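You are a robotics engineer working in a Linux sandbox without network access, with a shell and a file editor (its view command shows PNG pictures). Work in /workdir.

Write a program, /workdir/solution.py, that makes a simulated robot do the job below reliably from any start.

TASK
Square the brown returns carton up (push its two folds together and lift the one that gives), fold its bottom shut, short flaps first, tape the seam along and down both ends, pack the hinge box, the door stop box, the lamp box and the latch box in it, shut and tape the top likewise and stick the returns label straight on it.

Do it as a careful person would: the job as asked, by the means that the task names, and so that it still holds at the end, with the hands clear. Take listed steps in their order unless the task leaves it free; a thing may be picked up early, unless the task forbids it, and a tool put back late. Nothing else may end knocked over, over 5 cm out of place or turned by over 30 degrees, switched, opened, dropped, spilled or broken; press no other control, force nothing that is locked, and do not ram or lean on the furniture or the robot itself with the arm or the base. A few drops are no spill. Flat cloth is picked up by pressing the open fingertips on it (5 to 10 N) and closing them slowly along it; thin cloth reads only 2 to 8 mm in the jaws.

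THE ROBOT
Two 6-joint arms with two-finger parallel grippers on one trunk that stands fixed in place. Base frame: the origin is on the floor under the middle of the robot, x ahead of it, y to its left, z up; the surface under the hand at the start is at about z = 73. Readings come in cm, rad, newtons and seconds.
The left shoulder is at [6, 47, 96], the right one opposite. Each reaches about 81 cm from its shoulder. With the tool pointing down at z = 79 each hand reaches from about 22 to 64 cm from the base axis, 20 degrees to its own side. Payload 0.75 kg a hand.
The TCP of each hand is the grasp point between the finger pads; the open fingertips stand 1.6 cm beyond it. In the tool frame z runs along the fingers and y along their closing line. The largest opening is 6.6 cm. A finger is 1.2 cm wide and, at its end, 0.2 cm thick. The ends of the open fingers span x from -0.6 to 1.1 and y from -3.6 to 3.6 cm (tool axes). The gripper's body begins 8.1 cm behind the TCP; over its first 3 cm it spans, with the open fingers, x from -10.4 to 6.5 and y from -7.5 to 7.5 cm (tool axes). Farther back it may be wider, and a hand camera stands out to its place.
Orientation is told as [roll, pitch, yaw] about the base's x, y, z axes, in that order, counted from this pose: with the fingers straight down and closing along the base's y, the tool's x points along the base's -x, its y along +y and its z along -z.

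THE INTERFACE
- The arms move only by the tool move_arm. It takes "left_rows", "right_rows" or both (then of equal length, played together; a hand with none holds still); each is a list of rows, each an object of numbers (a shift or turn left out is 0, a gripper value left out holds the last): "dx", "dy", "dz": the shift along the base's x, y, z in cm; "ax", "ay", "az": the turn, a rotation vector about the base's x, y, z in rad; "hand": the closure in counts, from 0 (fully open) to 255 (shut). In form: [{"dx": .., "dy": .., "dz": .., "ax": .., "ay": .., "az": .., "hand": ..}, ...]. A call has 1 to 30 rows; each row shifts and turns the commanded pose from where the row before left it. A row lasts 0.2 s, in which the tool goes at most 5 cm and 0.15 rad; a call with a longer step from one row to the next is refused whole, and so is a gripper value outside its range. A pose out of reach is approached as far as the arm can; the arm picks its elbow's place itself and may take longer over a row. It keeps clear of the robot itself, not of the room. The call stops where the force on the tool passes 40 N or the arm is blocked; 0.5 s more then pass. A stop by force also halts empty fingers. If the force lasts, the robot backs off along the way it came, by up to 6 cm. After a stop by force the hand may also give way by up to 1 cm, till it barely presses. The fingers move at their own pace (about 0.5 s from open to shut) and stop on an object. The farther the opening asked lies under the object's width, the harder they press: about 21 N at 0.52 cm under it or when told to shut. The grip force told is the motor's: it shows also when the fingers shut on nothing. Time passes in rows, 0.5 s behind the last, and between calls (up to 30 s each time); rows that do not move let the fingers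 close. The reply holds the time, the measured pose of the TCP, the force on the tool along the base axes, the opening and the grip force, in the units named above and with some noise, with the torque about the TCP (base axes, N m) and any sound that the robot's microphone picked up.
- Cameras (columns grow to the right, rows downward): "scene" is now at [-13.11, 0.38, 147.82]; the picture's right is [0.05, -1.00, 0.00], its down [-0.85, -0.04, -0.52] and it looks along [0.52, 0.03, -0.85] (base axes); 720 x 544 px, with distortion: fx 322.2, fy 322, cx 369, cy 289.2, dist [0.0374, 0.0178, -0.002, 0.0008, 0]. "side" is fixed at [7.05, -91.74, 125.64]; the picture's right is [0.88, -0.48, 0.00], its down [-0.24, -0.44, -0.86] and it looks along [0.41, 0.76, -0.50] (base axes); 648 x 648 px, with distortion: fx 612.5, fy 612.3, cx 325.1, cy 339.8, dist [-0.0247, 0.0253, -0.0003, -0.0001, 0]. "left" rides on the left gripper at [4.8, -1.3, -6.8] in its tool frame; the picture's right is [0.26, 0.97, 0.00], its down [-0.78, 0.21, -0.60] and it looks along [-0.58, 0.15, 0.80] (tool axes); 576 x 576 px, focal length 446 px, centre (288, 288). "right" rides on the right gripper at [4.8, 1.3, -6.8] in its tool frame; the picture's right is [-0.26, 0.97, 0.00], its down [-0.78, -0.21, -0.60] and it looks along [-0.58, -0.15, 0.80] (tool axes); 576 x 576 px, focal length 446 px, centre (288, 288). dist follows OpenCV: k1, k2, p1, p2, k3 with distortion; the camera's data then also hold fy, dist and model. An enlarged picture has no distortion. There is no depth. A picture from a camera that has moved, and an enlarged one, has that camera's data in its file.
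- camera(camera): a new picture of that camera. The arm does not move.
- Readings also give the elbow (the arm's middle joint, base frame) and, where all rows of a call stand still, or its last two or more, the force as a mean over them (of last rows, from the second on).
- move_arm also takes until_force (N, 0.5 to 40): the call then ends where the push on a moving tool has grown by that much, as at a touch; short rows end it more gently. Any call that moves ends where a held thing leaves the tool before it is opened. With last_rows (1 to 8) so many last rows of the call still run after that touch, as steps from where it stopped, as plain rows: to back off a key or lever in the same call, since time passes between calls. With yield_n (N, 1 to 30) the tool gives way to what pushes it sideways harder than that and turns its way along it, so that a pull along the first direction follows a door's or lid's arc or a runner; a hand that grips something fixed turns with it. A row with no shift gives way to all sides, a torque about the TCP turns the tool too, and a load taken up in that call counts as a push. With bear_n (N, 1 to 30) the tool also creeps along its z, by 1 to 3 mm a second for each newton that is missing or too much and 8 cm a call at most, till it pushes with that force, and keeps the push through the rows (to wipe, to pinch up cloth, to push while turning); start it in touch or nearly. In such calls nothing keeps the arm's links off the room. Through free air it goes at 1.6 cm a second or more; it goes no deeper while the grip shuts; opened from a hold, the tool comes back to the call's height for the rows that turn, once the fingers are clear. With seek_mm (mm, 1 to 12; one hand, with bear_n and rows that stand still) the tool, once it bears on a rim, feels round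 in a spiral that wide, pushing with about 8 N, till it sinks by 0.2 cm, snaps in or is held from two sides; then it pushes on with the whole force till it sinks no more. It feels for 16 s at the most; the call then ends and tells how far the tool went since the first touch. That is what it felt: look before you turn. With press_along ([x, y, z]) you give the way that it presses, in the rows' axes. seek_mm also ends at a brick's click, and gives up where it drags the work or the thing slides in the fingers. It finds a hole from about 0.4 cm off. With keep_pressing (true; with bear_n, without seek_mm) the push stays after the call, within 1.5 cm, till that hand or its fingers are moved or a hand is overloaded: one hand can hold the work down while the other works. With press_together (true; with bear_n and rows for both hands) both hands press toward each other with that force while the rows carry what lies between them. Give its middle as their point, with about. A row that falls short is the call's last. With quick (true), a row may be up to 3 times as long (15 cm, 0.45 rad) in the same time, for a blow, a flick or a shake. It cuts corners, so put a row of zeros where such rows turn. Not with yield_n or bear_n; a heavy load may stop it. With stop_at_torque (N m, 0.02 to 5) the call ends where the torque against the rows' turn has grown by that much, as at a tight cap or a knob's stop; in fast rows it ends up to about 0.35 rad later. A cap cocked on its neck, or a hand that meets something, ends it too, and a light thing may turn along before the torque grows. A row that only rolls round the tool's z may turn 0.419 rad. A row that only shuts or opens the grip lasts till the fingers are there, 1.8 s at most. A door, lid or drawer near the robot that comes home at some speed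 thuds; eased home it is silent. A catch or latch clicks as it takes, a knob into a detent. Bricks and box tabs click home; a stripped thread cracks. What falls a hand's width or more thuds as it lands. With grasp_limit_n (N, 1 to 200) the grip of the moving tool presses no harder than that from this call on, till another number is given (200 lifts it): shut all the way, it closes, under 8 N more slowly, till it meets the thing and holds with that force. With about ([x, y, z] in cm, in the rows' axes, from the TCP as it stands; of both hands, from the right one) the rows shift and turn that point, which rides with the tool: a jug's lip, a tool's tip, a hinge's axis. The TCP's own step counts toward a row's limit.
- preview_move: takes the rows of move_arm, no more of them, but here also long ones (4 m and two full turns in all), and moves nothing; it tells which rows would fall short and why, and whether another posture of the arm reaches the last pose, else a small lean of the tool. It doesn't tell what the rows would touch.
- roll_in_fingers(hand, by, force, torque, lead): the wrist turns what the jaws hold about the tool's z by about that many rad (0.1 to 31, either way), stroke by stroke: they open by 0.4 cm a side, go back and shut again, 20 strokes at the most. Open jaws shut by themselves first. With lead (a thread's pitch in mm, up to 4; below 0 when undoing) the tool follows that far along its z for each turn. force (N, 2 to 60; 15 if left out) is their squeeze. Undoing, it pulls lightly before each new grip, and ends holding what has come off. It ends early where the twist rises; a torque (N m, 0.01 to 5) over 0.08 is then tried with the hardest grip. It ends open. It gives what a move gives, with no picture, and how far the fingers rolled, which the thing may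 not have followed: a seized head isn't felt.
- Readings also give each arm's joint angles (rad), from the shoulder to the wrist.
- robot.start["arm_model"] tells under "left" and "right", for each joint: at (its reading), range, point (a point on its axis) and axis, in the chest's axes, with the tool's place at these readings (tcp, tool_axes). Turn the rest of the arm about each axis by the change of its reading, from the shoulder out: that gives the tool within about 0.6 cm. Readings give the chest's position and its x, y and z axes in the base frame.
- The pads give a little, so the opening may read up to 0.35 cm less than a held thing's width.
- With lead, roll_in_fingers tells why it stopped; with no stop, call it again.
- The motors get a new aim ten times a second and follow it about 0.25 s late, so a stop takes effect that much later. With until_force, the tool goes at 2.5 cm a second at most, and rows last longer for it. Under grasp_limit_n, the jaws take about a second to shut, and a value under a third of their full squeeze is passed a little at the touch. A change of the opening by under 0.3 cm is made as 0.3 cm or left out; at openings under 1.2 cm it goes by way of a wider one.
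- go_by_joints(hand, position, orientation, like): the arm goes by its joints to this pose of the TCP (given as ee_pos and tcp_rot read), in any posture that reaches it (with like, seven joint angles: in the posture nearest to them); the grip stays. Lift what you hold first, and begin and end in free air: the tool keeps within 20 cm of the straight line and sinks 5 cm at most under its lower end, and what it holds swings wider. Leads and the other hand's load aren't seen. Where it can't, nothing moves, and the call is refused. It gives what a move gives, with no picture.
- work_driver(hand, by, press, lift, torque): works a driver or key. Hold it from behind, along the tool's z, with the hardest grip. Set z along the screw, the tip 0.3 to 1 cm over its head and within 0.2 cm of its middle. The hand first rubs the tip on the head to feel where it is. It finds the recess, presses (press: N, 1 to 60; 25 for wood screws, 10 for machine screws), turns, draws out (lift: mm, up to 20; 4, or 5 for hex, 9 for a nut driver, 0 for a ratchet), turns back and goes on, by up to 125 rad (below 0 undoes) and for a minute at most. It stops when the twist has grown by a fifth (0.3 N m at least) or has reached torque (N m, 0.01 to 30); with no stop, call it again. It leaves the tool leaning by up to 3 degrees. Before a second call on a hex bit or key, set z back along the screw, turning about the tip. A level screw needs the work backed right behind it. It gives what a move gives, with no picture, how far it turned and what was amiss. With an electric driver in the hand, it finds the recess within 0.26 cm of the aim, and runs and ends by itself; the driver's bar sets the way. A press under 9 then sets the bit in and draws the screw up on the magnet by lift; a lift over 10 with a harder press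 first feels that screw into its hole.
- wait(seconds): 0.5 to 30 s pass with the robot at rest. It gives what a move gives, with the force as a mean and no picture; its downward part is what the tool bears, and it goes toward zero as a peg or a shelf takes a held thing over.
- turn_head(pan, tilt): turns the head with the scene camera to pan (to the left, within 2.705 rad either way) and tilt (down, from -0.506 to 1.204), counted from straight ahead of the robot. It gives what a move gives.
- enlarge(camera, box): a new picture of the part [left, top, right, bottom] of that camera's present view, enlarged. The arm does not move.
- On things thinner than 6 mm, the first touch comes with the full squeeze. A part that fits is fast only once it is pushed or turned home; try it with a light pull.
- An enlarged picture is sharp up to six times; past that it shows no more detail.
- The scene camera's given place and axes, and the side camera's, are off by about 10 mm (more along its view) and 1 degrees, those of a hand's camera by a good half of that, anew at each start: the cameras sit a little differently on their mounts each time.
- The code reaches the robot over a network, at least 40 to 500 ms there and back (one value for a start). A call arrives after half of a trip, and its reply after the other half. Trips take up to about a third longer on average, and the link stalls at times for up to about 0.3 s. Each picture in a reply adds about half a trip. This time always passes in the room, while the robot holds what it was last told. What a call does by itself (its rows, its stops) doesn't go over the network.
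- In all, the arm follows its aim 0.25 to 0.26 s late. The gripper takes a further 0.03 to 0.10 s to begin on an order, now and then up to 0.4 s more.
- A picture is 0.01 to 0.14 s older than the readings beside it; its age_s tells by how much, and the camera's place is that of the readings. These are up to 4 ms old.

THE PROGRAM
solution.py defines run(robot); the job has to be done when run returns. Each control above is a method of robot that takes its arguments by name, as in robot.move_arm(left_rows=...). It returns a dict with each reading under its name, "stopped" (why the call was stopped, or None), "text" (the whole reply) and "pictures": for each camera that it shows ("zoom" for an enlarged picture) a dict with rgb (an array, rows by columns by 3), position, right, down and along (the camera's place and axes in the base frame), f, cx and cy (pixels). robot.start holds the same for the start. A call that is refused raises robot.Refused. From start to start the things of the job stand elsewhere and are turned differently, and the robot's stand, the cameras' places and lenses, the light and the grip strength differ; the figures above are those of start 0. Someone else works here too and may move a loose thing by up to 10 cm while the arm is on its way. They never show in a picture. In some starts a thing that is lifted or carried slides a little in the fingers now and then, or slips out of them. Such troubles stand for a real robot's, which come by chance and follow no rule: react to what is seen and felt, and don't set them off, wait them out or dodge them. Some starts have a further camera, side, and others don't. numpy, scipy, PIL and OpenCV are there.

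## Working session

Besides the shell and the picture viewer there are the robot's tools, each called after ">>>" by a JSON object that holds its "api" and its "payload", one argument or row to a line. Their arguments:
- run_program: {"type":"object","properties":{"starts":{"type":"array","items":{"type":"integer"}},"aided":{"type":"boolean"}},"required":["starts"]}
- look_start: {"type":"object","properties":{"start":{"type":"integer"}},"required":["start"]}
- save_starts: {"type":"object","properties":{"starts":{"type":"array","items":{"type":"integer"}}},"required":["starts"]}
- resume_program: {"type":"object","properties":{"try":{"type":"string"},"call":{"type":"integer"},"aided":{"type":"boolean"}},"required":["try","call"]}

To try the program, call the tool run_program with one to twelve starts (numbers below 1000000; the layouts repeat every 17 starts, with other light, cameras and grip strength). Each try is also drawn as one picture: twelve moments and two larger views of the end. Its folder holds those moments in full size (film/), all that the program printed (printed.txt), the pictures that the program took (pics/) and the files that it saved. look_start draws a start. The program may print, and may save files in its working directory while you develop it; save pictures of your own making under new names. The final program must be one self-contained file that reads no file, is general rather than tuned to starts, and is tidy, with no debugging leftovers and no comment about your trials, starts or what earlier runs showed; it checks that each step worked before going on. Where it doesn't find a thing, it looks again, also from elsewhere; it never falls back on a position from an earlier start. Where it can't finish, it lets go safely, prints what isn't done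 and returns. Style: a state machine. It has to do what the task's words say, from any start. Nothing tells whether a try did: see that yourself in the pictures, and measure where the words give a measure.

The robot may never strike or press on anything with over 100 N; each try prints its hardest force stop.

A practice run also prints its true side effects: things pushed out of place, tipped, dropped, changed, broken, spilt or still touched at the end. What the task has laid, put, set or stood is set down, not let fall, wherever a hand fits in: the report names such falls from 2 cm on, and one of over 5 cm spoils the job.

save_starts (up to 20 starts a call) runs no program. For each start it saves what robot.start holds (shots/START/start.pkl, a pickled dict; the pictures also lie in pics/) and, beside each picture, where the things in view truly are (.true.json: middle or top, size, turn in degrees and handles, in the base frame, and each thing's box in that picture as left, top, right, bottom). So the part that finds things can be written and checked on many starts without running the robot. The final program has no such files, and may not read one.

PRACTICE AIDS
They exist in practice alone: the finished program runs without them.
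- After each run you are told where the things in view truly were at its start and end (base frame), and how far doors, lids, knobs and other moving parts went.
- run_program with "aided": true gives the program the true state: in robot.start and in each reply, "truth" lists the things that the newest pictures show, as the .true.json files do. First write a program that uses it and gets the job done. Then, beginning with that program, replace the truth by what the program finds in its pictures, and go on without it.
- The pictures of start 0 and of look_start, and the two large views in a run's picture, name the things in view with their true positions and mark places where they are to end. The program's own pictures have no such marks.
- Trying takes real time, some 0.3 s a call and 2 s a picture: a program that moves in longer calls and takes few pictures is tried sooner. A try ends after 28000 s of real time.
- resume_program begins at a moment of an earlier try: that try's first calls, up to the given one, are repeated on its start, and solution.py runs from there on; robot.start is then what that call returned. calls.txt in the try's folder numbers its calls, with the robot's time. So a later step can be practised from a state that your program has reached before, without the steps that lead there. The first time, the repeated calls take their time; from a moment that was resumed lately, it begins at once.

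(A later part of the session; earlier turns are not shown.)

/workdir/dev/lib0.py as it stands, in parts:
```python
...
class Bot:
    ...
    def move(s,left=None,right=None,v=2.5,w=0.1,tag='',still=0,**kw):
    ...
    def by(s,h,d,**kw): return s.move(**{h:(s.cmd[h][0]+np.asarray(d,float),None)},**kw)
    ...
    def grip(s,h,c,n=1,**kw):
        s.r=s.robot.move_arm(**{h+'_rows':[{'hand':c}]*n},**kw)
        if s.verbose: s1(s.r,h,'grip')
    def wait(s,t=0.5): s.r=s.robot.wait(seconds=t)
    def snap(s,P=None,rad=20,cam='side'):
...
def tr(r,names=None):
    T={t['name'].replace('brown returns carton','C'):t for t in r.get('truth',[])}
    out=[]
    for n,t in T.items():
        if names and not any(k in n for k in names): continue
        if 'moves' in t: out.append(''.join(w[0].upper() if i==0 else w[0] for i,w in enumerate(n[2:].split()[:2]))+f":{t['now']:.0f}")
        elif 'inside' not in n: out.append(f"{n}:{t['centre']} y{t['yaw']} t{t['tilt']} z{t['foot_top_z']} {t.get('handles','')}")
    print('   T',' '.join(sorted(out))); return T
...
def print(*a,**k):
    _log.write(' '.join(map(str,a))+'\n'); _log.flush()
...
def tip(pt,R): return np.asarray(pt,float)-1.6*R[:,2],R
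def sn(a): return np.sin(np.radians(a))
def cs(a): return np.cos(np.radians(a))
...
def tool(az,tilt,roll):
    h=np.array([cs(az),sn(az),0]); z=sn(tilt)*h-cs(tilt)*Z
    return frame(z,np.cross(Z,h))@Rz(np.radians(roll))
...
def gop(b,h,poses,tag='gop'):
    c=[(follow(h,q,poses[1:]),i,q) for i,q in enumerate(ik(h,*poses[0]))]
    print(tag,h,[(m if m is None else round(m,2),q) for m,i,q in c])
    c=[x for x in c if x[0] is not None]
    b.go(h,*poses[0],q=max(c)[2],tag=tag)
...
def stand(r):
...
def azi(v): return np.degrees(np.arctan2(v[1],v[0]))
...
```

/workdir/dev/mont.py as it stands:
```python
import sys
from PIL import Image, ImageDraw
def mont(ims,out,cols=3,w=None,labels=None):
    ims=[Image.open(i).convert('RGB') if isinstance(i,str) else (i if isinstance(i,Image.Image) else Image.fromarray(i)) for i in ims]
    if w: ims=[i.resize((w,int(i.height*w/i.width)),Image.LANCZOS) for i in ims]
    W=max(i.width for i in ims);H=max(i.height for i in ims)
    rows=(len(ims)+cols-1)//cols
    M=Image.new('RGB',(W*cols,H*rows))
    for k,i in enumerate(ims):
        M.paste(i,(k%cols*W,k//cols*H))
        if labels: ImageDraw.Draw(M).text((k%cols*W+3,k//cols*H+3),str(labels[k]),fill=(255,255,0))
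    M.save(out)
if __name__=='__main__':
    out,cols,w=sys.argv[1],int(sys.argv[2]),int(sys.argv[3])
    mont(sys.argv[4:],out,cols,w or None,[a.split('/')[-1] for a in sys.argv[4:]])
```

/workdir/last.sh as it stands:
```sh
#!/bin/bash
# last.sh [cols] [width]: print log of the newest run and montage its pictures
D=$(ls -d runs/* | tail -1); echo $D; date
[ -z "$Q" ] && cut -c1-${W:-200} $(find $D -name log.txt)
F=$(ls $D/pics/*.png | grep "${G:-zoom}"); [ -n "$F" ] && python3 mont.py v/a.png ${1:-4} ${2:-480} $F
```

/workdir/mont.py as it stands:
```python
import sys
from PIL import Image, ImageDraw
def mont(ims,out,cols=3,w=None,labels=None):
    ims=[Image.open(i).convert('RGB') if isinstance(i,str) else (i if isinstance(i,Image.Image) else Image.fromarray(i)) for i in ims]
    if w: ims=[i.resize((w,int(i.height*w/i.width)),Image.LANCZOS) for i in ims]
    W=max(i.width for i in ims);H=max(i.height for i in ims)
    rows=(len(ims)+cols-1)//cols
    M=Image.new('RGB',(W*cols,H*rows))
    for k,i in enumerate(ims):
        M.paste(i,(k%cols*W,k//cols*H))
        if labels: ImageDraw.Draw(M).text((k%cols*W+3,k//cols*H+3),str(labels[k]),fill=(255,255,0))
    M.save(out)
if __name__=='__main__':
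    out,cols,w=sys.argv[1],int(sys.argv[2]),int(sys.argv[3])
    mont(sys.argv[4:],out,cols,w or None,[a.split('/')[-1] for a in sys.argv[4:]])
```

View /workdir/v/a.png

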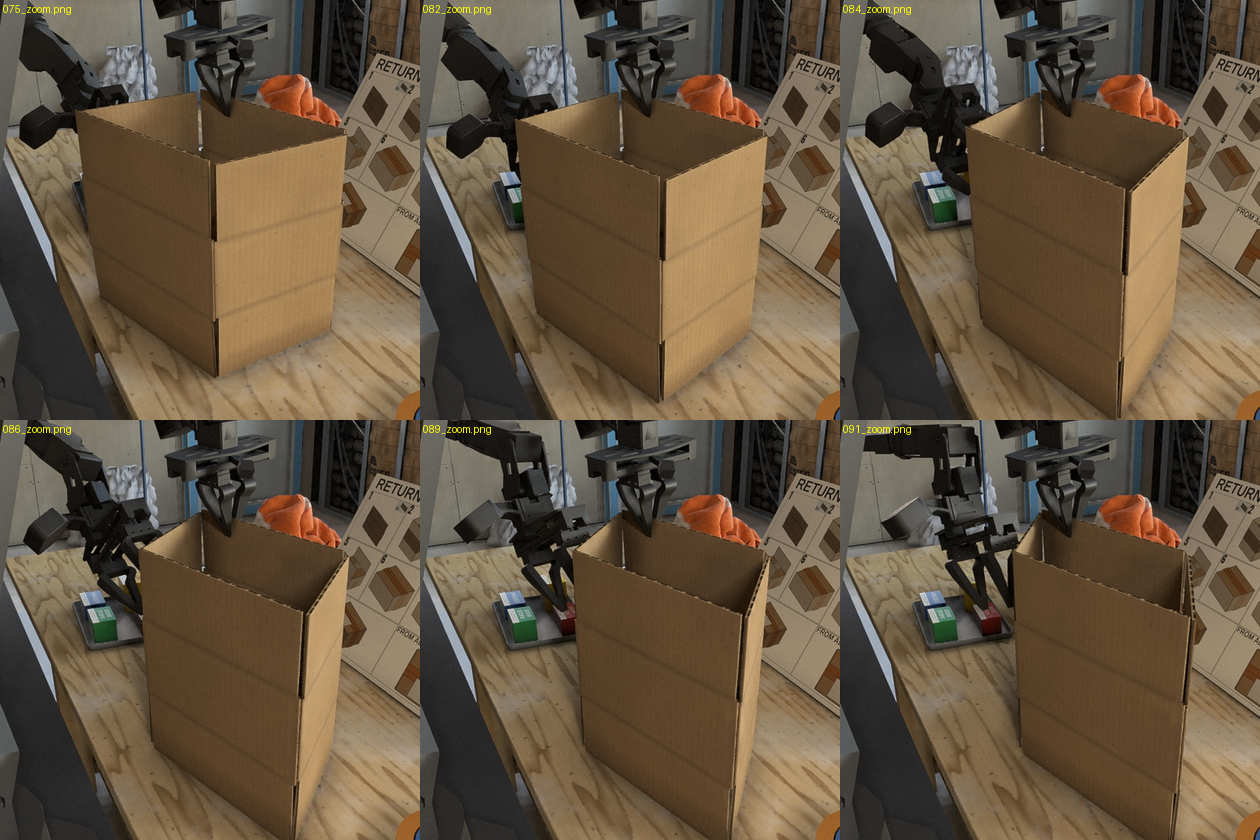

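```bash
cd /workdir && tail -2 runs/025_start14/calls.txt && cat > dev/e1.py <<'E'
def run(robot):
    b=Bot(robot); b.snap(); Cc=np.array([38,-20,0.])
    L,A,R_,B,th,e,m=stand(robot.camera(camera='scene'))
    b.by('left',-14*e+2*Z,v=1.5)
    L,A,R_,B,th,e,m=stand(robot.camera(camera='scene')); print(L,A,R_,B,th,azi(e))
    b.wait(5); print(stand(robot.camera(camera='scene'))[4])
    R=tool(azi(e),58,0); Hn=B-8.5*m+91.25*Z
    arc=lambda a,r=6.3:tip(Hn+r*(sn(a)*e+cs(a)*Z)+.5*(-cs(a)*e+sn(a)*Z),R)
    p0=tip(Hn-11*e+3*Z,R); p1=tip(Hn-.5*e+2*Z,R)
    gop(b,'left',[p0,p1,arc(0),arc(45),arc(90)])
    b.move(left=p1,v=1,still=1); tr(b.snap(Cc+90*Z,22),['C'])
    b.move(left=arc(0),v=1,still=1); tr(b.snap(Cc+90*Z,22),['C'])
    for a in(20,45,70,92):
        b.move(left=[arc(a-11),arc(a)],v=.7,still=2); tr(b.snap(Cc+90*Z,22),['C'])
E
cat dev/lib0.py dev/e1.py > solution.py
```

```text
71 84.8 s move_arm
72 84.8 s enlarge
```

>>> {"api": "resume_program", "payload": {
  "try": "025_start14",
  "call": 71,
  "aided": true
}}

```text
start 14: the program ran to its end; ended at 112 s after 20 calls; force stops 0; side effects: returns carton left is still touched; returns carton back bottom is still touched; picture: runs/026_start14/film.png
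truly, at the start (base frame, cm): brown returns carton middle [42.0, -11.8, 73.2], turned -90.0 degrees; hinge box middle [32.9, 24.1, 74.9], turned -95.0 degrees; brown returns carton inside top [37.5, -11.8, 81.8], turned -90.0 degrees; door stop box middle [31.9, 13.9, 75.4], turned -95.0 degrees; lamp box middle [40.7, 23.3, 76.3], turned -95.0 degrees; latch box middle [39.9, 13.1, 75.1], turned -95.0 degrees; returns label middle [51.9, 15.7, 80.5], turned -90.0 degrees; brown returns carton left bottom flap middle [33.0, -8.3, 73.9], turned to 0.0 degrees (shut 90.0, open 0.0); brown returns carton front bottom flap middle [32.6, -11.8, 73.2], turned to 0.0 degrees (shut 90.0, open 0.0); brown returns carton left wall middle [42.0, -8.3, 73.9], turned to 2.0 degrees (shut 90.0, open 0.0); brown returns carton back bottom flap middle [32.6, -28.8, 74.2], turned to 0.0 degrees (shut 90.0, open 0.0); brown returns carton back wall middle [42.0, -28.8, 74.2], turned to 178.0 degrees (shut 90.0, open 0.0); brown returns carton left top flap middle [51.0, -8.3, 73.9], turned to 0.0 degrees (shut 90.0, open 0.0); brown returns carton front top flap middle [51.4, -11.8, 73.2], turned to 0.0 degrees (shut 90.0, open 0.0); brown returns carton right bottom flap middle [33.0, -32.3, 73.5], turned to -0.0 degrees (shut 90.0, open 0.0); spares tray middle [36.4, 18.5, 73.6], turned -95.0 degrees
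truly, at the end (base frame, cm): brown returns carton middle [37.4, -35.7, 86.7], turned -73.0 degrees; hinge box middle [32.9, 24.1, 74.9], turned -95.0 degrees; brown returns carton inside top [45.6, -33.2, 91.3], turned -73.0 degrees; door stop box middle [31.9, 13.9, 75.4], turned -95.0 degrees; lamp box middle [40.7, 23.3, 76.3], turned -95.0 degrees; latch box middle [39.9, 13.1, 75.1], turned -95.0 degrees; returns label middle [51.9, 15.7, 80.5], turned -90.0 degrees; brown returns carton left bottom flap middle [37.8, -16.5, 95.7], turned to 0.2 degrees (shut 90.0, open 0.0); brown returns carton left wall middle [38.0, -16.5, 86.7], turned to 135.0 degrees (shut 90.0, open 0.0); brown returns carton back bottom flap middle [45.5, -20.6, 96.2], turned to 1.9 degrees (shut 90.0, open 0.0); brown returns carton back wall middle [45.8, -20.6, 86.9], turned to 45.0 degrees (shut 90.0, open 0.0); brown returns carton left top flap middle [38.1, -16.5, 77.7], turned to -1.3 degrees (shut 90.0, open 0.0); brown returns carton back top flap middle [46.1, -20.6, 77.5], turned to -1.2 degrees (shut 90.0, open 0.0); brown returns carton front bottom flap middle [37.2, -35.6, 96.1], turned to 0.4 degrees (shut 90.0, open 0.0); brown returns carton front top flap middle [37.5, -35.7, 77.4], turned to -0.3 degrees (shut 90.0, open 0.0); brown returns carton right bottom flap middle [45.0, -39.7, 95.9], turned to 0.0 degrees (shut 90.0, open 0.0)
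truly, parts that move: brown returns carton left bottom flap turns from 90 (shut) to 0 (open) degrees: 0 at the start, 0 to 1.5 on the way, 0.2 at the end; brown returns carton front bottom flap turns from 90 (shut) to 0 (open) degrees: 0 at the start, 0 to 0.4 on the way, 0.4 at the end; brown returns carton left wall turns from 90 (shut) to 0 (open) degrees: 2 at the start, 2 to 135 on the way, 135 at the end; brown returns carton back bottom flap turns from 90 (shut) to 0 (open) degrees: 0 at the start, -6.8 to 2.3 on the way, 1.9 at the end; brown returns carton back wall turns from 90 (shut) to 0 (open) degrees: 178 at the start, 45 to 178 on the way, 45 at the end; brown returns carton left top flap turns from 90 (shut) to 0 (open) degrees: 0 at the start, -1.4 to 0 on the way, -1.3 at the end; brown returns carton front top flap turns from 90 (shut) to 0 (open) degrees: 0 at the start, -0.3 to 2.6 on the way, -0.3 at the end; brown returns carton right bottom flap turns from 90 (shut) to 0 (open) degrees: -0 at the start, -0 to -0 on the way, 0 at the end
```

```bash
cd /workdir && W=220 ./last.sh 3 420
```

```text
runs/026_start14
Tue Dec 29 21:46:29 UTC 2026
 t=87.5 l p[29.11, -0.65, 91.95] r[0.386, -0.023, -2.859] F[4.4, -8.0, -1.2] T[0.09, 0.08, 0.01] w6.59 g0.1 
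[ 27.45 -18.31   0.  ] [ 34.68 -41.19   0.  ] [ 48.61 -31.46   0.  ] [41.39 -8.57  0.  ] 107.4 -72.47443162627712
107.4
gop left [(np.float64(0.49), array([ 1.02,  0.2 ,  2.04,  1.99,  0.23, -2.13])), (np.float64(0.48), array([ 1.02,  0.2 ,  2.04, -1.15, -0.23,  1.01]))]
gop t=99.6 l p[29.33, 0.62, 93.6] r[-0.011, -0.984, -1.262] F[3.5, -5.7, -0.6] T[0.08, -0.01, 0.11] w6.59 g0.0 
 t=102.5 l p[32.66, -8.67, 92.82] r[-0.004, -0.988, -1.262] F[-3.2, 6.7, 2.5] T[0.01, 0.01, -0.08] w6.59 g0.2 
   T Bb:2 Bt:-1 Bw:73 C:[30.8, -29.6, 86.6] y-73.0 t90 z[81.6, 91.7]  Fb:0 Lb:0 Lt:-1 Lw:107 Rb:0 Rw:107
 t=104.6 l p[32.73, -8.86, 95.59] r[-0.007, -0.96, -1.258] F[-0.1, 0.1, -4.3] T[-0.05, -0.11, 0.01] w6.59 g0.0 
   T Bb:2 Bt:-1 Bw:73 C:[30.7, -29.6, 86.6] y-73.0 t90 z[81.6, 91.7]  Fb:0 Lb:0 Lt:-1 Lw:107 Rb:0 Rw:107
 t=106.4 l p[33.09, -10.95, 96.65] r[-0.004, -0.979, -1.264] F[-6.6, 10.2, 0.8] T[-0.08, -0.07, 0.08] w6.59 g0.0 
   T Bb:2 Bt:-1 Bw:73 C:[30.7, -29.6, 86.6] y-73.0 t90 z[81.6, 91.7]  Fb:0 Lb:2 Lt:-1 Lw:107 Rb:0 Rw:107
 t=108.5 l p[33.41, -13.45, 95.14] r[-0.005, -0.975, -1.272] F[-8.2, 11.5, 1.1] T[-0.07, -0.1, 0.19] w6.58 g0.0 
   T Bb:2 Bt:-1 Bw:57 C:[34.1, -33.5, 86.7] y-74.0 t89 z[81.6, 91.8]  Fb:0 Ft:0 Lb:1 Lt:-1 Lw:123 Rb:0
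 t=110.5 l p[33.69, -15.11, 93.12] r[-0.016, -0.977, -1.265] F[-8.4, 10.1, 2.9] T[0.11, 0.04, 0.09] w6.58 g0.1 
   T Bb:2 Bt:-1 Bw:48 C:[36.5, -35.2, 86.7] y-74.0 t89 z[81.6, 91.8]  Fb:0 Ft:-0 Lb:0 Lt:-1 Lw:132 Rb:0
 t=112.3 l p[33.83, -15.72, 90.87] r[-0.014, -0.98, -1.269] F[-6.7, 7.9, 3.9] T[0.11, 0.07, -0.04] w6.58 g0.0 
   T Bb:2 Bt:-1 Bw:45 C:[37.4, -35.7, 86.7] y-73.0 t89 z[81.6, 91.9]  Fb:0 Ft:-0 Lb:0 Lt:-1 Lw:135 Rb:0
```

View /workdir/v/a.png

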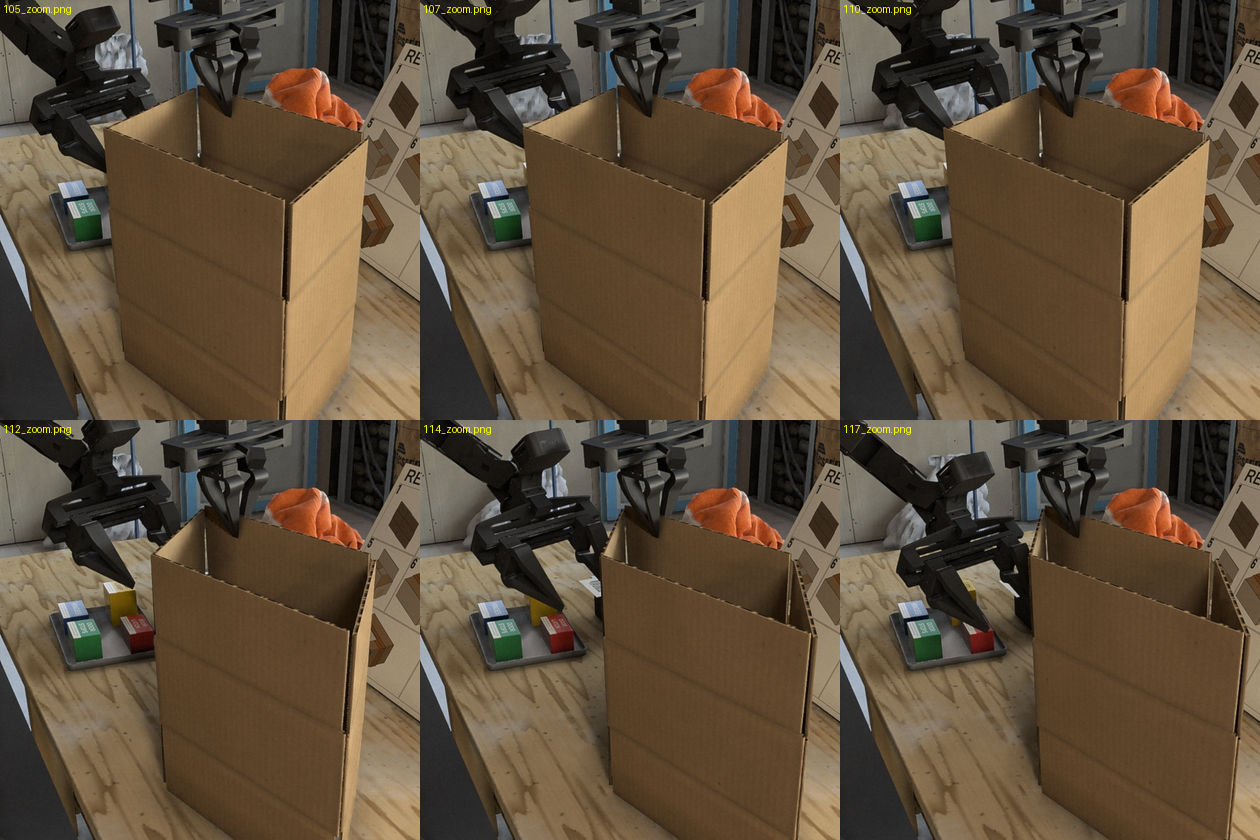

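```bash
cd /workdir
sed -n 55,68p runs/025_start14/calls.txt && cat > dev/e1.py <<'E'
def run(robot):
    b=Bot(robot); b.snap(); Cc=np.array([38,-20,0.])
    L,A,R_,B,th,e,m=stand(robot.camera(camera='scene')); print(th)
    b.by('left',-12*e+2*Z,v=1.5)
    b.grip('right',0); b.by('right',6*Z)
    L,A,R_,B,th,e,m=stand(robot.camera(camera='scene')); print(L,A,R_,B,th,azi(e))
    Cc=(L+R_)/2
    def arc(s,a,r=6.3,back=0): return tip(Cc-s*12*e+91.25*Z+r*(sn(a)*s*e+cs(a)*Z)+(.5+back)*(-cs(a)*s*e+sn(a)*Z),tool(azi(s*e),58,0))
    gop(b,'left',[arc(1,0,7,6),arc(1,0),arc(1,45),arc(1,90)])
    gop(b,'right',[arc(-1,0,12,6),arc(-1,0),arc(-1,45),arc(-1,90)])
    b.move(left=arc(1,0,6.3,2),right=arc(-1,0,6.3,2))
    for a in(0,15,30,50,70,90,110):
        b.move(left=[arc(1,max(0,a-10)),arc(1,a)],right=[arc(-1,max(0,a-10)),arc(-1,a)],v=.7,still=2); tr(b.snap(Cc+90*Z,22),['C'])
    b.move(left=arc(1,0,9,2),right=arc(-1,0,9,2),v=1); tr(b.snap(Cc+90*Z,22),['C'])
E
cat dev/lib0.py dev/e1.py > solution.py
```

```text
55 70.4 s camera
56 72.2 s move_arm
57 72.2 s camera
58 72.3 s enlarge
59 72.4 s camera
60 74.6 s move_arm
61 74.7 s camera
62 76.1 s move_arm
63 76.1 s camera
64 76.2 s enlarge
65 78.2 s move_arm
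66 78.3 s enlarge
67 80.5 s move_arm
68 80.5 s enlarge
```

>>> {"api": "resume_program", "payload": {
  "try": "025_start14",
  "call": 65,
  "aided": true
}}

```text
start 14: the program ran to its end; ended at 107 s after 26 calls; force stops 3, the hardest at 44 N; side effects: returns carton back bottom is still touched; returns carton front top is still touched; picture: runs/027_start14/film.png
truly, at the start (base frame, cm): brown returns carton middle [42.0, -11.8, 73.2], turned -90.0 degrees; hinge box middle [32.9, 24.1, 74.9], turned -95.0 degrees; brown returns carton inside top [37.5, -11.8, 81.8], turned -90.0 degrees; door stop box middle [31.9, 13.9, 75.4], turned -95.0 degrees; lamp box middle [40.7, 23.3, 76.3], turned -95.0 degrees; latch box middle [39.9, 13.1, 75.1], turned -95.0 degrees; returns label middle [51.9, 15.7, 80.5], turned -90.0 degrees; brown returns carton left bottom flap middle [33.0, -8.3, 73.9], turned to 0.0 degrees (shut 90.0, open 0.0); brown returns carton front bottom flap middle [32.6, -11.8, 73.2], turned to 0.0 degrees (shut 90.0, open 0.0); brown returns carton left wall middle [42.0, -8.3, 73.9], turned to 2.0 degrees (shut 90.0, open 0.0); brown returns carton back bottom flap middle [32.6, -28.8, 74.2], turned to 0.0 degrees (shut 90.0, open 0.0); brown returns carton back wall middle [42.0, -28.8, 74.2], turned to 178.0 degrees (shut 90.0, open 0.0); brown returns carton left top flap middle [51.0, -8.3, 73.9], turned to 0.0 degrees (shut 90.0, open 0.0); brown returns carton front top flap middle [51.4, -11.8, 73.2], turned to 0.0 degrees (shut 90.0, open 0.0); brown returns carton right bottom flap middle [33.0, -32.3, 73.5], turned to -0.0 degrees (shut 90.0, open 0.0); spares tray middle [36.4, 18.5, 73.6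], turned -95.0 degrees
truly, at the end (base frame, cm): brown returns carton middle [24.4, -24.0, 90.7], turned -50.0 degrees; hinge box middle [32.9, 24.1, 74.9], turned -95.0 degrees; brown returns carton inside top [30.5, -18.8, 96.3], turned -50.0 degrees; door stop box middle [31.9, 13.9, 75.4], turned -95.0 degrees; lamp box middle [40.7, 23.3, 76.3], turned -95.0 degrees; latch box middle [39.9, 13.1, 75.1], turned -95.0 degrees; returns label middle [51.9, 15.7, 80.5], turned -90.0 degrees; brown returns carton right bottom flap middle [39.5, -36.2, 100.2], turned to 4.7 degrees (shut 90.0, open 0.0); brown returns carton back bottom flap middle [41.3, -28.6, 101.1], turned to -23.3 degrees (shut 90.0, open 0.0); brown returns carton right wall middle [40.3, -35.8, 91.2], turned to 32.3 degrees (shut 90.0, open 0.0); brown returns carton back wall middle [40.8, -28.9, 91.9], turned to 147.7 degrees (shut 90.0, open 0.0); brown returns carton left bottom flap middle [24.0, -18.1, 100.3], turned to 2.7 degrees (shut 90.0, open 0.0); brown returns carton left wall middle [24.9, -17.1, 91.4], turned to 32.3 degrees (shut 90.0, open 0.0); brown returns carton right top flap middle [41.1, -35.1, 82.3], turned to -1.4 degrees (shut 90.0, open 0.0); brown returns carton front bottom flap middle [23.4, -24.9, 100.0], turned to -1.3 degrees (shut 90.0, open 0.0); brown returns carton back top flap middle [41.6, -28.1, 82.6], turned to 1.2 degrees (shut 90.0, open 0.0)
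truly, parts that move: brown returns carton left bottom flap turns from 90 (shut) to 0 (open) degrees: 0 at the start, 0 to 13.8 on the way, 2.7 at the end; brown returns carton front bottom flap turns from 90 (shut) to 0 (open) degrees: 0 at the start, -8.1 to 0.4 on the way, -1.3 at the end; brown returns carton left wall turns from 90 (shut) to 0 (open) degrees: 2 at the start, 2 to 109.2 on the way, 32.3 at the end; brown returns carton back bottom flap turns from 90 (shut) to 0 (open) degrees: 0 at the start, -29.8 to 1.9 on the way, -23.3 at the end; brown returns carton back wall turns from 90 (shut) to 0 (open) degrees: 178 at the start, 70.8 to 178 on the way, 147.7 at the end; brown returns carton left top flap turns from 90 (shut) to 0 (open) degrees: 0 at the start, -1.4 to 0 on the way, -1.3 at the end; brown returns carton front top flap turns from 90 (shut) to 0 (open) degrees: 0 at the start, 0 to 2.6 on the way, 1 at the end; brown returns carton right bottom flap turns from 90 (shut) to 0 (open) degrees: -0 at the start, -0 to 17.3 on the way, 4.7 at the end
```

```bash
cd /workdir && W=170 ./last.sh 4 400
```

```text
runs/027_start14
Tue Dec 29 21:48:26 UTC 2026
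109.2
 t=80.8 l p[29.14, -1.12, 93.27] r[1.019, -0.011, -2.967] F[3.8, -6.7, -2.2] T[0.09, -0.05, 0.11] w6.59 g0.1 
grip t=82.0 r p[42.77, -13.12, 99.41] r[-0.073, -0.017, 1.885] F[6.3, 5.1, 2.1] T[-0.05, 0.0, 0.05] w6.59 g0.0 
 t=83.3 r p[42.56, -13.29, 105.89] r[-0.079, -0.019, 1.881] F[-8.2, -9.2, -4.8] T[0.05, -0.03, -0.02] w6.59 g0.0 
[ 23.52 -11.09   0.  ] [ 32.39 -33.39   0.  ] [ 49.37 -32.5    0.  ] [ 40.5 -10.2   0. ] 71.3 -68.30489053920311
gop left [(np.float64(0.53), array([ 1.12,  0.21,  1.86,  0.81,  0.09, -0.85])), (np.float64(0.16), array([ 1.12,  0.21,  1.86, -2.33, -0.09,  2.29]))]
gop t=86.5 l p[29.22, -2.82, 96.69] r[0.002, -0.962, -1.187] F[-0.6, -0.1, -3.9] T[-0.03, -0.05, 0.0] w6.59 g0.1 
gop right [(np.float64(0.33), array([-0.2 ,  0.35,  1.47,  0.85,  1.9 , -2.12]))]
gop t=88.3 r p[44.02, -40.34, 102.88] r[0.061, -1.012, 1.894] F[9.1, -1.9, -0.2] T[-0.11, 0.02, -0.07] w6.59 g0.0 
 t=89.5 l p[30.59, -6.47, 96.96] r[0.001, -0.982, -1.185] F[-4.1, 6.7, 0.6] T[-0.1, -0.08, 0.03] w6.59 g0.2 
 t=89.5 r p[43.11, -36.91, 99.82] r[-0.081, -1.019, 1.995] F[6.0, -3.5, 16.1] T[0.13, -0.48, -0.07] w6.59 g0.0 
 t=91.2 l p[31.41, -8.3, 96.95] r[0.009, -0.981, -1.192] F[-3.0, 8.0, 0.0] T[-0.1, -0.12, 0.01] w6.59 g0.0 
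 t=91.2 r p[41.67, -35.08, 97.65] r[0.035, -1.014, 1.913] F[6.6, -0.8, -0.5] T[0.04, -0.05, 0.08] w6.59 g0.1 
   T Bb:-10 Bw:121 C:[24.9, -21.2, 86.6] y-69.0 t90 z[81.6, 91.7]  Fb:0 Lb:1 Lt:-1 Lw:59 Rb:0 Rt:1 Rw:59
 t=93.0 l p[32.01, -9.87, 96.77] r[0.012, -0.978, -1.197] F[-3.6, 9.8, -0.3] T[-0.11, -0.1, -0.09] w6.58 g0.0 
 t=93.0 r p[41.18, -33.86, 97.44] r[0.035, -1.011, 1.911] F[6.6, -3.1, -0.7] T[-0.01, -0.02, 0.09] w6.59 g0.0 
   T Bb:-11 Bt:0 Bw:125 C:[23.1, -21.8, 86.6] y-63.0 t90 z[81.6, 91.7]  Fb:-0 Lb:4 Lt:-1 Lw:55 Rb:2 Rt:1 Rw:55
 t=94.6 l p[33.22, -10.9, 96.28] r[0.014, -0.974, -1.19] F[-5.6, 15.9, 1.2] T[-0.1, -0.06, -0.25] w6.58 g0.0 
 t=94.6 r p[41.22, -33.57, 97.24] r[0.018, -1.007, 1.894] F[11.6, -10.8, 5.0] T[-0.17, 0.28, 0.55] w6.59 g0.4 
   T Bb:-15 Bt:0 Bw:127 C:[23.1, -21.8, 86.6] y-62.0 t90 z[81.6, 91.7]  Fb:-4 Lb:9 Lt:-1 Lw:53 Rb:8 Rt:1 Rw:53
 t=96.5 l p[34.45, -12.28, 95.41] r[0.014, -0.984, -1.18] F[-5.3, 18.5, 3.3] T[-0.21, 0.04, -0.34] w6.55 g0.1 
 t=96.5 r p[41.26, -33.23, 96.89] r[0.004, -1.009, 1.86] F[13.0, -18.4, 16.5] T[-0.28, 1.2, 0.9] w6.61 g0.0 
   T Bb:-26 Bt:-1 Bw:133 C:[23.0, -21.2, 86.6] y-62.0 t90 z[81.6, 91.7]  Fb:-8 Lb:14 Lt:-1 Lw:47 Rb:17 Rt:1 Rw:47
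 t=97.8 l p[36.28, -12.43, 94.26] r[0.023, -0.981, -1.164] F[4.8, -5.8, -0.2] T[-0.04, -0.01, -0.06] w6.58 g0.1 row 4 (right hand): the force on the tool passed its limit
 t=97.8 r p[41.4, -33.41, 96.78] r[0.002, -1.016, 1.836] F[-0.8, -2.6, 2.1] T[0.01, 0.01, 0.11] w6.59 g0.3 row 4 (right hand): the force on the tool passed its limit at 4
    ! ['stops so far: 1, the hardest at 44 N']
   T Bb:-24 Bt:-1 Bw:137 C:[23.3, -20.5, 86.6] y-61.0 t90 z[81.6, 91.7]  Fb:-2 Lb:5 Lt:-1 Lw:43 Rb:14 Rt:1 Rw:43
 t=100.6 l p[36.48, -13.18, 94.01] r[-0.005, -1.003, -1.145] F[3.5, -0.6, -1.0] T[-0.12, 0.03, -0.06] w6.58 g0.1 row 11 (right hand): the force on the tool passed its lim
 t=100.6 r p[42.02, -32.52, 96.11] r[-0.113, -1.007, 1.918] F[-2.5, -1.7, 2.0] T[0.06, -0.01, 0.1] w6.59 g0.2 row 11 (right hand): the force on the tool passed its limit 
    ! ['stops so far: 2, the hardest at 44 N']
   T Bb:-25 Bw:147 C:[24.2, -18.7, 86.7] y-56.0 t90 z[81.6, 91.7]  Fb:-4 Lb:6 Lt:-1 Lw:33 Rb:5 Rt:1 Rw:33
 t=103.4 l p[36.78, -13.8, 93.62] r[-0.002, -1.042, -1.138] F[1.4, -1.5, 0.3] T[-0.31, 0.12, -0.15] w6.59 g0.1 row 11 (right hand): the force on the tool passed its limit
 t=103.4 r p[42.02, -31.89, 95.19] r[-0.164, -1.005, 1.976] F[-1.7, -1.9, 1.6] T[-0.05, -0.11, 0.25] w6.59 g0.0 row 11 (right hand): the force on the tool passed its limi
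    ! ['stops so far: 3, the hardest at 44 N']
   T Bb:-30 Bt:3 Bw:151 C:[24.6, -17.9, 86.6] y-55.0 t90 z[81.6, 91.7]  Fb:-6 Lb:8 Lt:-1 Lw:29 Rb:2 Rt:-1 Rw:29
 t=106.5 l p[30.79, -7.45, 101.01] r[0.002, -1.009, -1.195] F[3.9, -8.3, -0.7] T[-0.06, -0.02, 0.07] w6.59 g0.1 
 t=106.5 r p[42.4, -36.42, 100.87] r[-0.018, -1.005, 1.953] F[-6.4, 1.2, -3.1] T[-0.12, -0.56, -0.37] w6.59 g0.0 
    ! ['stops so far: 3, the hardest at 44 N']
   T Bb:-23 Bt:1 Bw:148 C:[24.4, -24.0, 90.7] y-50.0 t83 z[85.6, 95.8]  Fb:-1 Lb:3 Lw:32 Rb:5 Rt:-1 Rw:32
```

View /workdir/v/a.png

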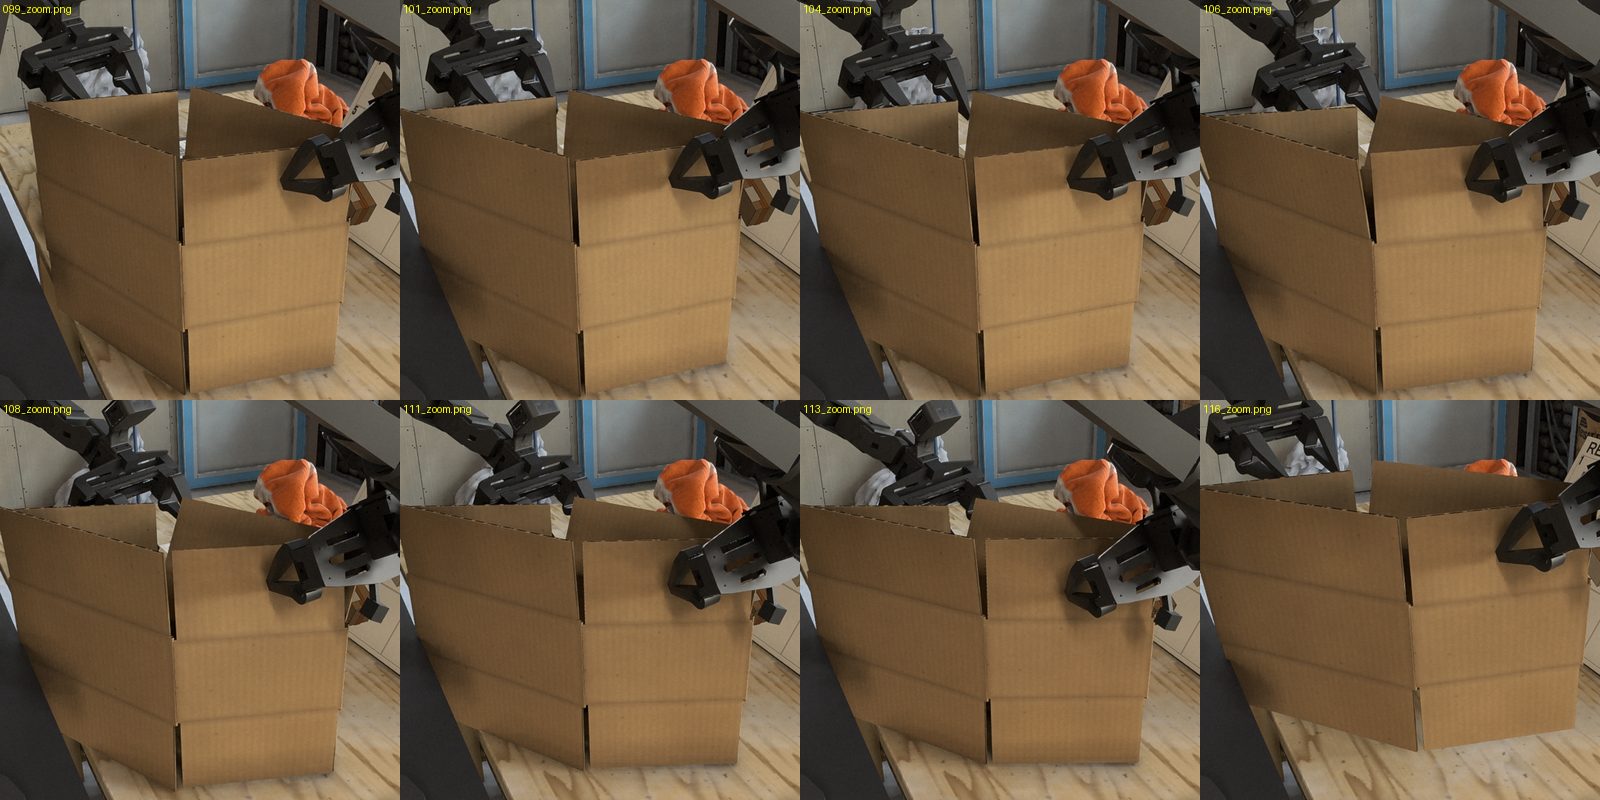

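```bash
cd /workdir && cat > dev/e1.py <<'E'
def run(robot):
    b=Bot(robot); b.snap(); Cc=np.array([38,-20,0.])
    L,A,R_,B,th,e,m=stand(robot.camera(camera='scene')); print(th)
    b.by('left',-16*e+6*Z,v=1.5);  print(stand(robot.camera(camera='scene'))[4])
    b.grip('right',0); print(stand(robot.camera(camera='scene'))[4])
    b.by('right',5*Z); b.move(right=(np.array([42,-46,110.]),tool(40,30,-90)))
    L,A,R_,B,th,e,m=stand(robot.camera(camera='scene')); print(L,A,R_,B,th,azi(e))
    Cc=(L+R_)/2
    def arc(s,a,r=6.3,back=0): return tip(Cc-s*12*e+91.25*Z+r*(sn(a)*s*e+cs(a)*Z)+(.5+back)*(-cs(a)*s*e+sn(a)*Z),tool(azi(s*e),58,0))
    gop(b,'left',[arc(1,0,7,8),arc(1,0),arc(1,45),arc(1,90)])
    gop(b,'right',[arc(-1,0,15,12),arc(-1,0),arc(-1,45),arc(-1,90)])
    b.move(left=arc(1,0,6.3,4),right=arc(-1,0,6.3,4))
    print(stand(robot.camera(camera='scene')))
    for a in(0,15,30,50,70,90,110):
        s=b.move(left=[arc(1,max(0,a-10)),arc(1,a)],right=[arc(-1,max(0,a-10)),arc(-1,a)],v=.7,still=2); tr(b.snap(Cc+90*Z,22),['C'])
        if s: return
    b.move(left=arc(1,0,9,2),right=arc(-1,0,9,2),v=1); tr(b.snap(Cc+90*Z,22),['C'])
E
cat dev/lib0.py dev/e1.py > solution.py; tail -2 runs/026_start14/calls.txt
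```

```text
90 112.3 s move_arm
91 112.4 s enlarge
```

>>> {"api": "resume_program", "payload": {
  "try": "025_start14",
  "call": 71,
  "aided": true
}}

```text
start 14: the program crashed; ended at 98 s after 10 calls; force stops 0; side effects: none; picture: runs/028_start14/film.png
truly, at the start (base frame, cm): brown returns carton middle [42.0, -11.8, 73.2], turned -90.0 degrees; hinge box middle [32.9, 24.1, 74.9], turned -95.0 degrees; brown returns carton inside top [37.5, -11.8, 81.8], turned -90.0 degrees; door stop box middle [31.9, 13.9, 75.4], turned -95.0 degrees; lamp box middle [40.7, 23.3, 76.3], turned -95.0 degrees; latch box middle [39.9, 13.1, 75.1], turned -95.0 degrees; returns label middle [51.9, 15.7, 80.5], turned -90.0 degrees; brown returns carton left bottom flap middle [33.0, -8.3, 73.9], turned to 0.0 degrees (shut 90.0, open 0.0); brown returns carton front bottom flap middle [32.6, -11.8, 73.2], turned to 0.0 degrees (shut 90.0, open 0.0); brown returns carton left wall middle [42.0, -8.3, 73.9], turned to 2.0 degrees (shut 90.0, open 0.0); brown returns carton back bottom flap middle [32.6, -28.8, 74.2], turned to 0.0 degrees (shut 90.0, open 0.0); brown returns carton back wall middle [42.0, -28.8, 74.2], turned to 178.0 degrees (shut 90.0, open 0.0); brown returns carton left top flap middle [51.0, -8.3, 73.9], turned to 0.0 degrees (shut 90.0, open 0.0); brown returns carton front top flap middle [51.4, -11.8, 73.2], turned to 0.0 degrees (shut 90.0, open 0.0); brown returns carton right bottom flap middle [33.0, -32.3, 73.5], turned to -0.0 degrees (shut 90.0, open 0.0); spares tray middle [36.4, 18.5, 73.6], turned -95.0 degrees
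truly, at the end (base frame, cm): brown returns carton middle [30.0, -28.4, 86.6], turned -66.0 degrees; hinge box middle [32.9, 24.1, 74.9], turned -95.0 degrees; brown returns carton inside top [38.0, -24.9, 91.1], turned -66.0 degrees; door stop box middle [31.9, 13.9, 75.4], turned -95.0 degrees; lamp box middle [40.7, 23.3, 76.3], turned -95.0 degrees; latch box middle [39.9, 13.1, 75.1], turned -95.0 degrees; returns label middle [51.9, 15.7, 80.5], turned -90.0 degrees; brown returns carton left bottom flap middle [33.1, -13.6, 95.6], turned to 0.5 degrees (shut 90.0, open 0.0); brown returns carton left wall middle [33.0, -13.6, 86.6], turned to 91.0 degrees (shut 90.0, open 0.0); brown returns carton right bottom flap middle [42.8, -35.9, 95.6], turned to 0.0 degrees (shut 90.0, open 0.0); brown returns carton left top flap middle [33.0, -13.5, 77.7], turned to -1.3 degrees (shut 90.0, open 0.0); brown returns carton back bottom flap middle [46.1, -21.0, 96.0], turned to -4.7 degrees (shut 90.0, open 0.0); brown returns carton front bottom flap middle [30.0, -28.4, 96.0], turned to 0.4 degrees (shut 90.0, open 0.0); brown returns carton right wall middle [42.8, -35.9, 86.6], turned to 91.0 degrees (shut 90.0, open 0.0); brown returns carton back wall middle [45.8, -21.2, 86.6], turned to 89.0 degrees (shut 90.0, open 0.0); brown returns carton back top flap middle [45.9, -21.1, 77.3], turned to -1.2 degrees (shut 90.0, open 0.0)
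truly, parts that move: brown returns carton left bottom flap turns from 90 (shut) to 0 (open) degrees: 0 at the start, 0 to 0.5 on the way, 0.5 at the end; brown returns carton front bottom flap turns from 90 (shut) to 0 (open) degrees: 0 at the start, 0 to 0.4 on the way, 0.4 at the end; brown returns carton left wall turns from 90 (shut) to 0 (open) degrees: 2 at the start, 2 to 128.2 on the way, 91 at the end; brown returns carton back bottom flap turns from 90 (shut) to 0 (open) degrees: 0 at the start, -4.7 to 2 on the way, -4.7 at the end; brown returns carton back wall turns from 90 (shut) to 0 (open) degrees: 178 at the start, 51.8 to 178 on the way, 89 at the end; brown returns carton left top flap turns from 90 (shut) to 0 (open) degrees: 0 at the start, -1.3 to 0 on the way, -1.3 at the end; brown returns carton front top flap turns from 90 (shut) to 0 (open) degrees: 0 at the start, 0 to 0.2 on the way, 0.2 at the end; brown returns carton right bottom flap turns from 90 (shut) to 0 (open) degrees: -0 at the start, -0 to -0 on the way, 0 at the end
Traceback (most recent call last):
  File "solution.py", line 210, in run
    gop(b,'right',[arc(-1,0,15,12),arc(-1,0),arc(-1,45),arc(-1,90)])
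    ~~~^^^^^^^^^^^^^^^^^^^^^^^^^^^^^^^^^^^^^^^^^^^^^^^^^^^^^^^^^^^^^
  File "solution.py", line 185, in gop
    b.go(h,*poses[0],q=max(c)[2],tag=tag)
                       ~~~^^^
ValueError: max() iterable argument is empty
```

```bash
cd /workdir && W=170 ./last.sh 4 400
```

```text
runs/028_start14
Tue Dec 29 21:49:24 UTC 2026
128.2
 t=87.9 l p[28.49, 1.03, 96.08] r[0.387, -0.023, -2.859] F[4.2, -7.7, -0.2] T[0.1, 0.08, 0.01] w6.59 g0.1 
107.1
grip t=89.2 r p[42.74, -13.11, 99.42] r[-0.073, -0.019, 1.885] F[5.7, 5.0, 1.7] T[-0.06, 0.02, 0.1] w6.59 g0.0 
91.0
 t=90.2 r p[42.56, -13.28, 104.38] r[-0.073, -0.017, 1.883] F[-5.3, -5.8, -3.9] T[0.05, -0.03, 0.02] w6.59 g0.0 
 t=93.6 r p[41.74, -45.48, 110.6] r[-0.529, -0.029, 2.281] F[3.6, 0.3, 1.6] T[-0.03, -0.03, -0.13] w6.59 g0.1 
[ 25.37 -17.33   0.  ] [ 34.94 -39.34   0.  ] [ 50.41 -32.29   0.  ] [ 40.84 -10.28   0.  ] 91.0 -66.5014343240479
gop left [(np.float64(0.41), array([ 1.15,  0.25,  1.81,  0.17,  0.08, -0.18])), (None, array([ 1.15,  0.25,  1.81, -2.97, -0.08,  2.96]))]
gop t=97.9 l p[29.36, -4.69, 97.32] r[0.005, -0.979, -1.161] F[5.1, -6.9, -1.4] T[-0.05, -0.09, -0.01] w6.59 g0.0 
gop right []
```

View /workdir/v/a.png

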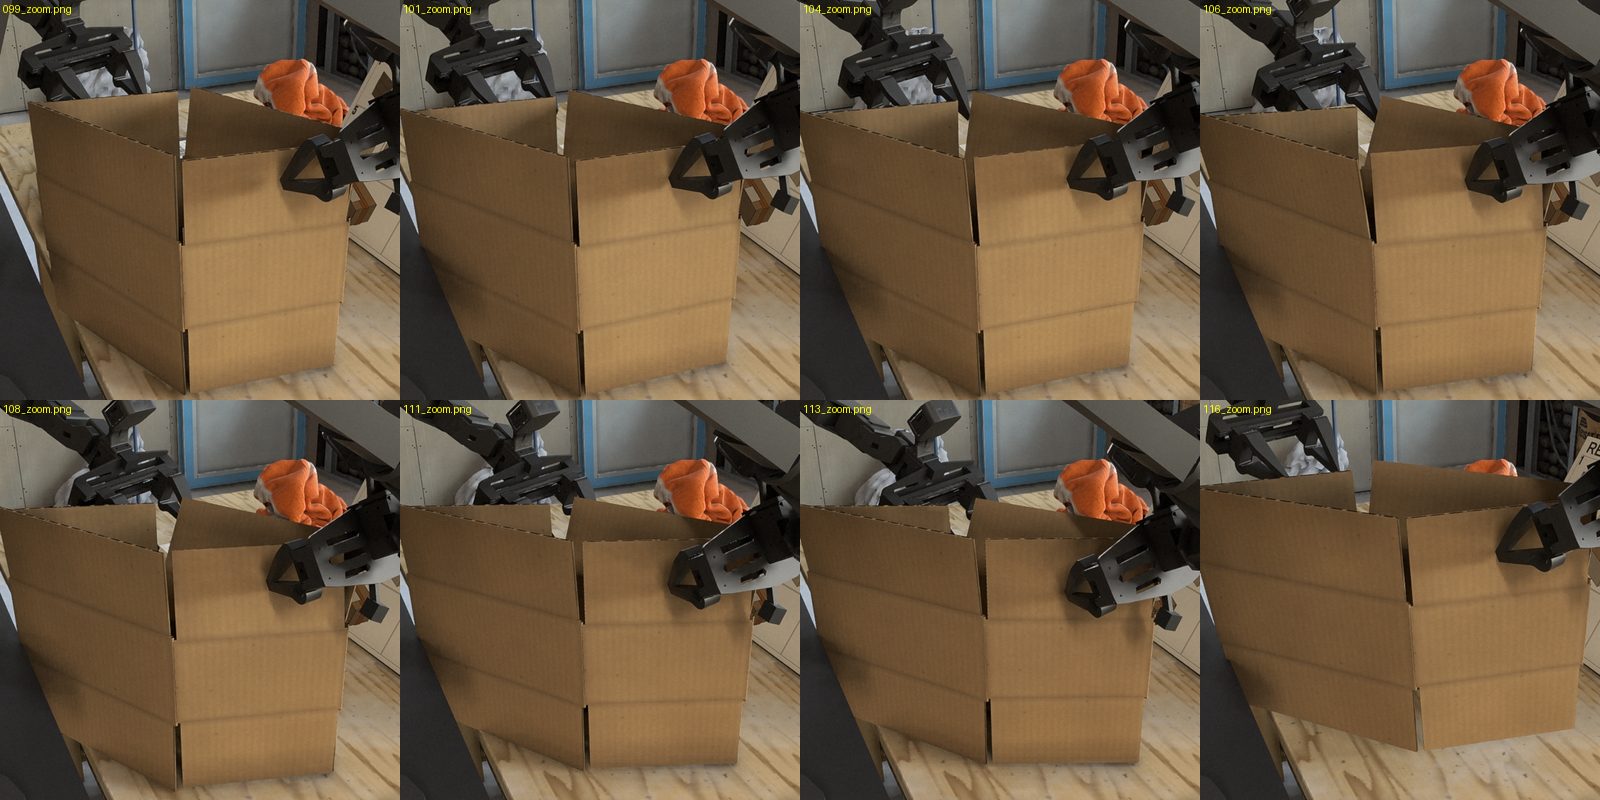

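```bash
cd /workdir
tail -4 runs/028_start14/calls.txt; cat > dev/e1.py <<'E'
def run(robot):
    b=Bot(robot); b.snap()
    L,A,R_,B,th,e,m=stand(robot.camera(camera='scene')); print(L,A,R_,B,th,azi(e))
    Cc=(L+R_)/2
    def arc(s,a,r=6.3,back=0): return tip(Cc-s*12*e+91.25*Z+r*(sn(a)*s*e+cs(a)*Z)+(.5+back)*(-cs(a)*s*e+sn(a)*Z),tool(azi(s*e),58 if s>0 else 45,0))
    b.by('right',[0,-8,-3])
    gop(b,'right',[arc(-1,0,9,12),arc(-1,0),arc(-1,45),arc(-1,90)])
    b.move(left=arc(1,0,6.3,4),right=arc(-1,0,6.3,4))
    print(stand(robot.camera(camera='scene')))
    for a in(0,15,30,50,70,90,110):
        s=b.move(left=[arc(1,max(0,a-10)),arc(1,a)],right=[arc(-1,max(0,a-10)),arc(-1,a)],v=.7,still=2); tr(b.snap(Cc+90*Z,22),['C'])
        if s: return
    b.move(left=arc(1,0,9,2),right=arc(-1,0,9,2),v=1); tr(b.snap(Cc+90*Z,22),['C'])
E
cat dev/lib0.py dev/e1.py > solution.py
```

```text
78 90.2 s move_arm
79 93.6 s move_arm
80 93.6 s camera
81 97.9 s go_by_joints
```

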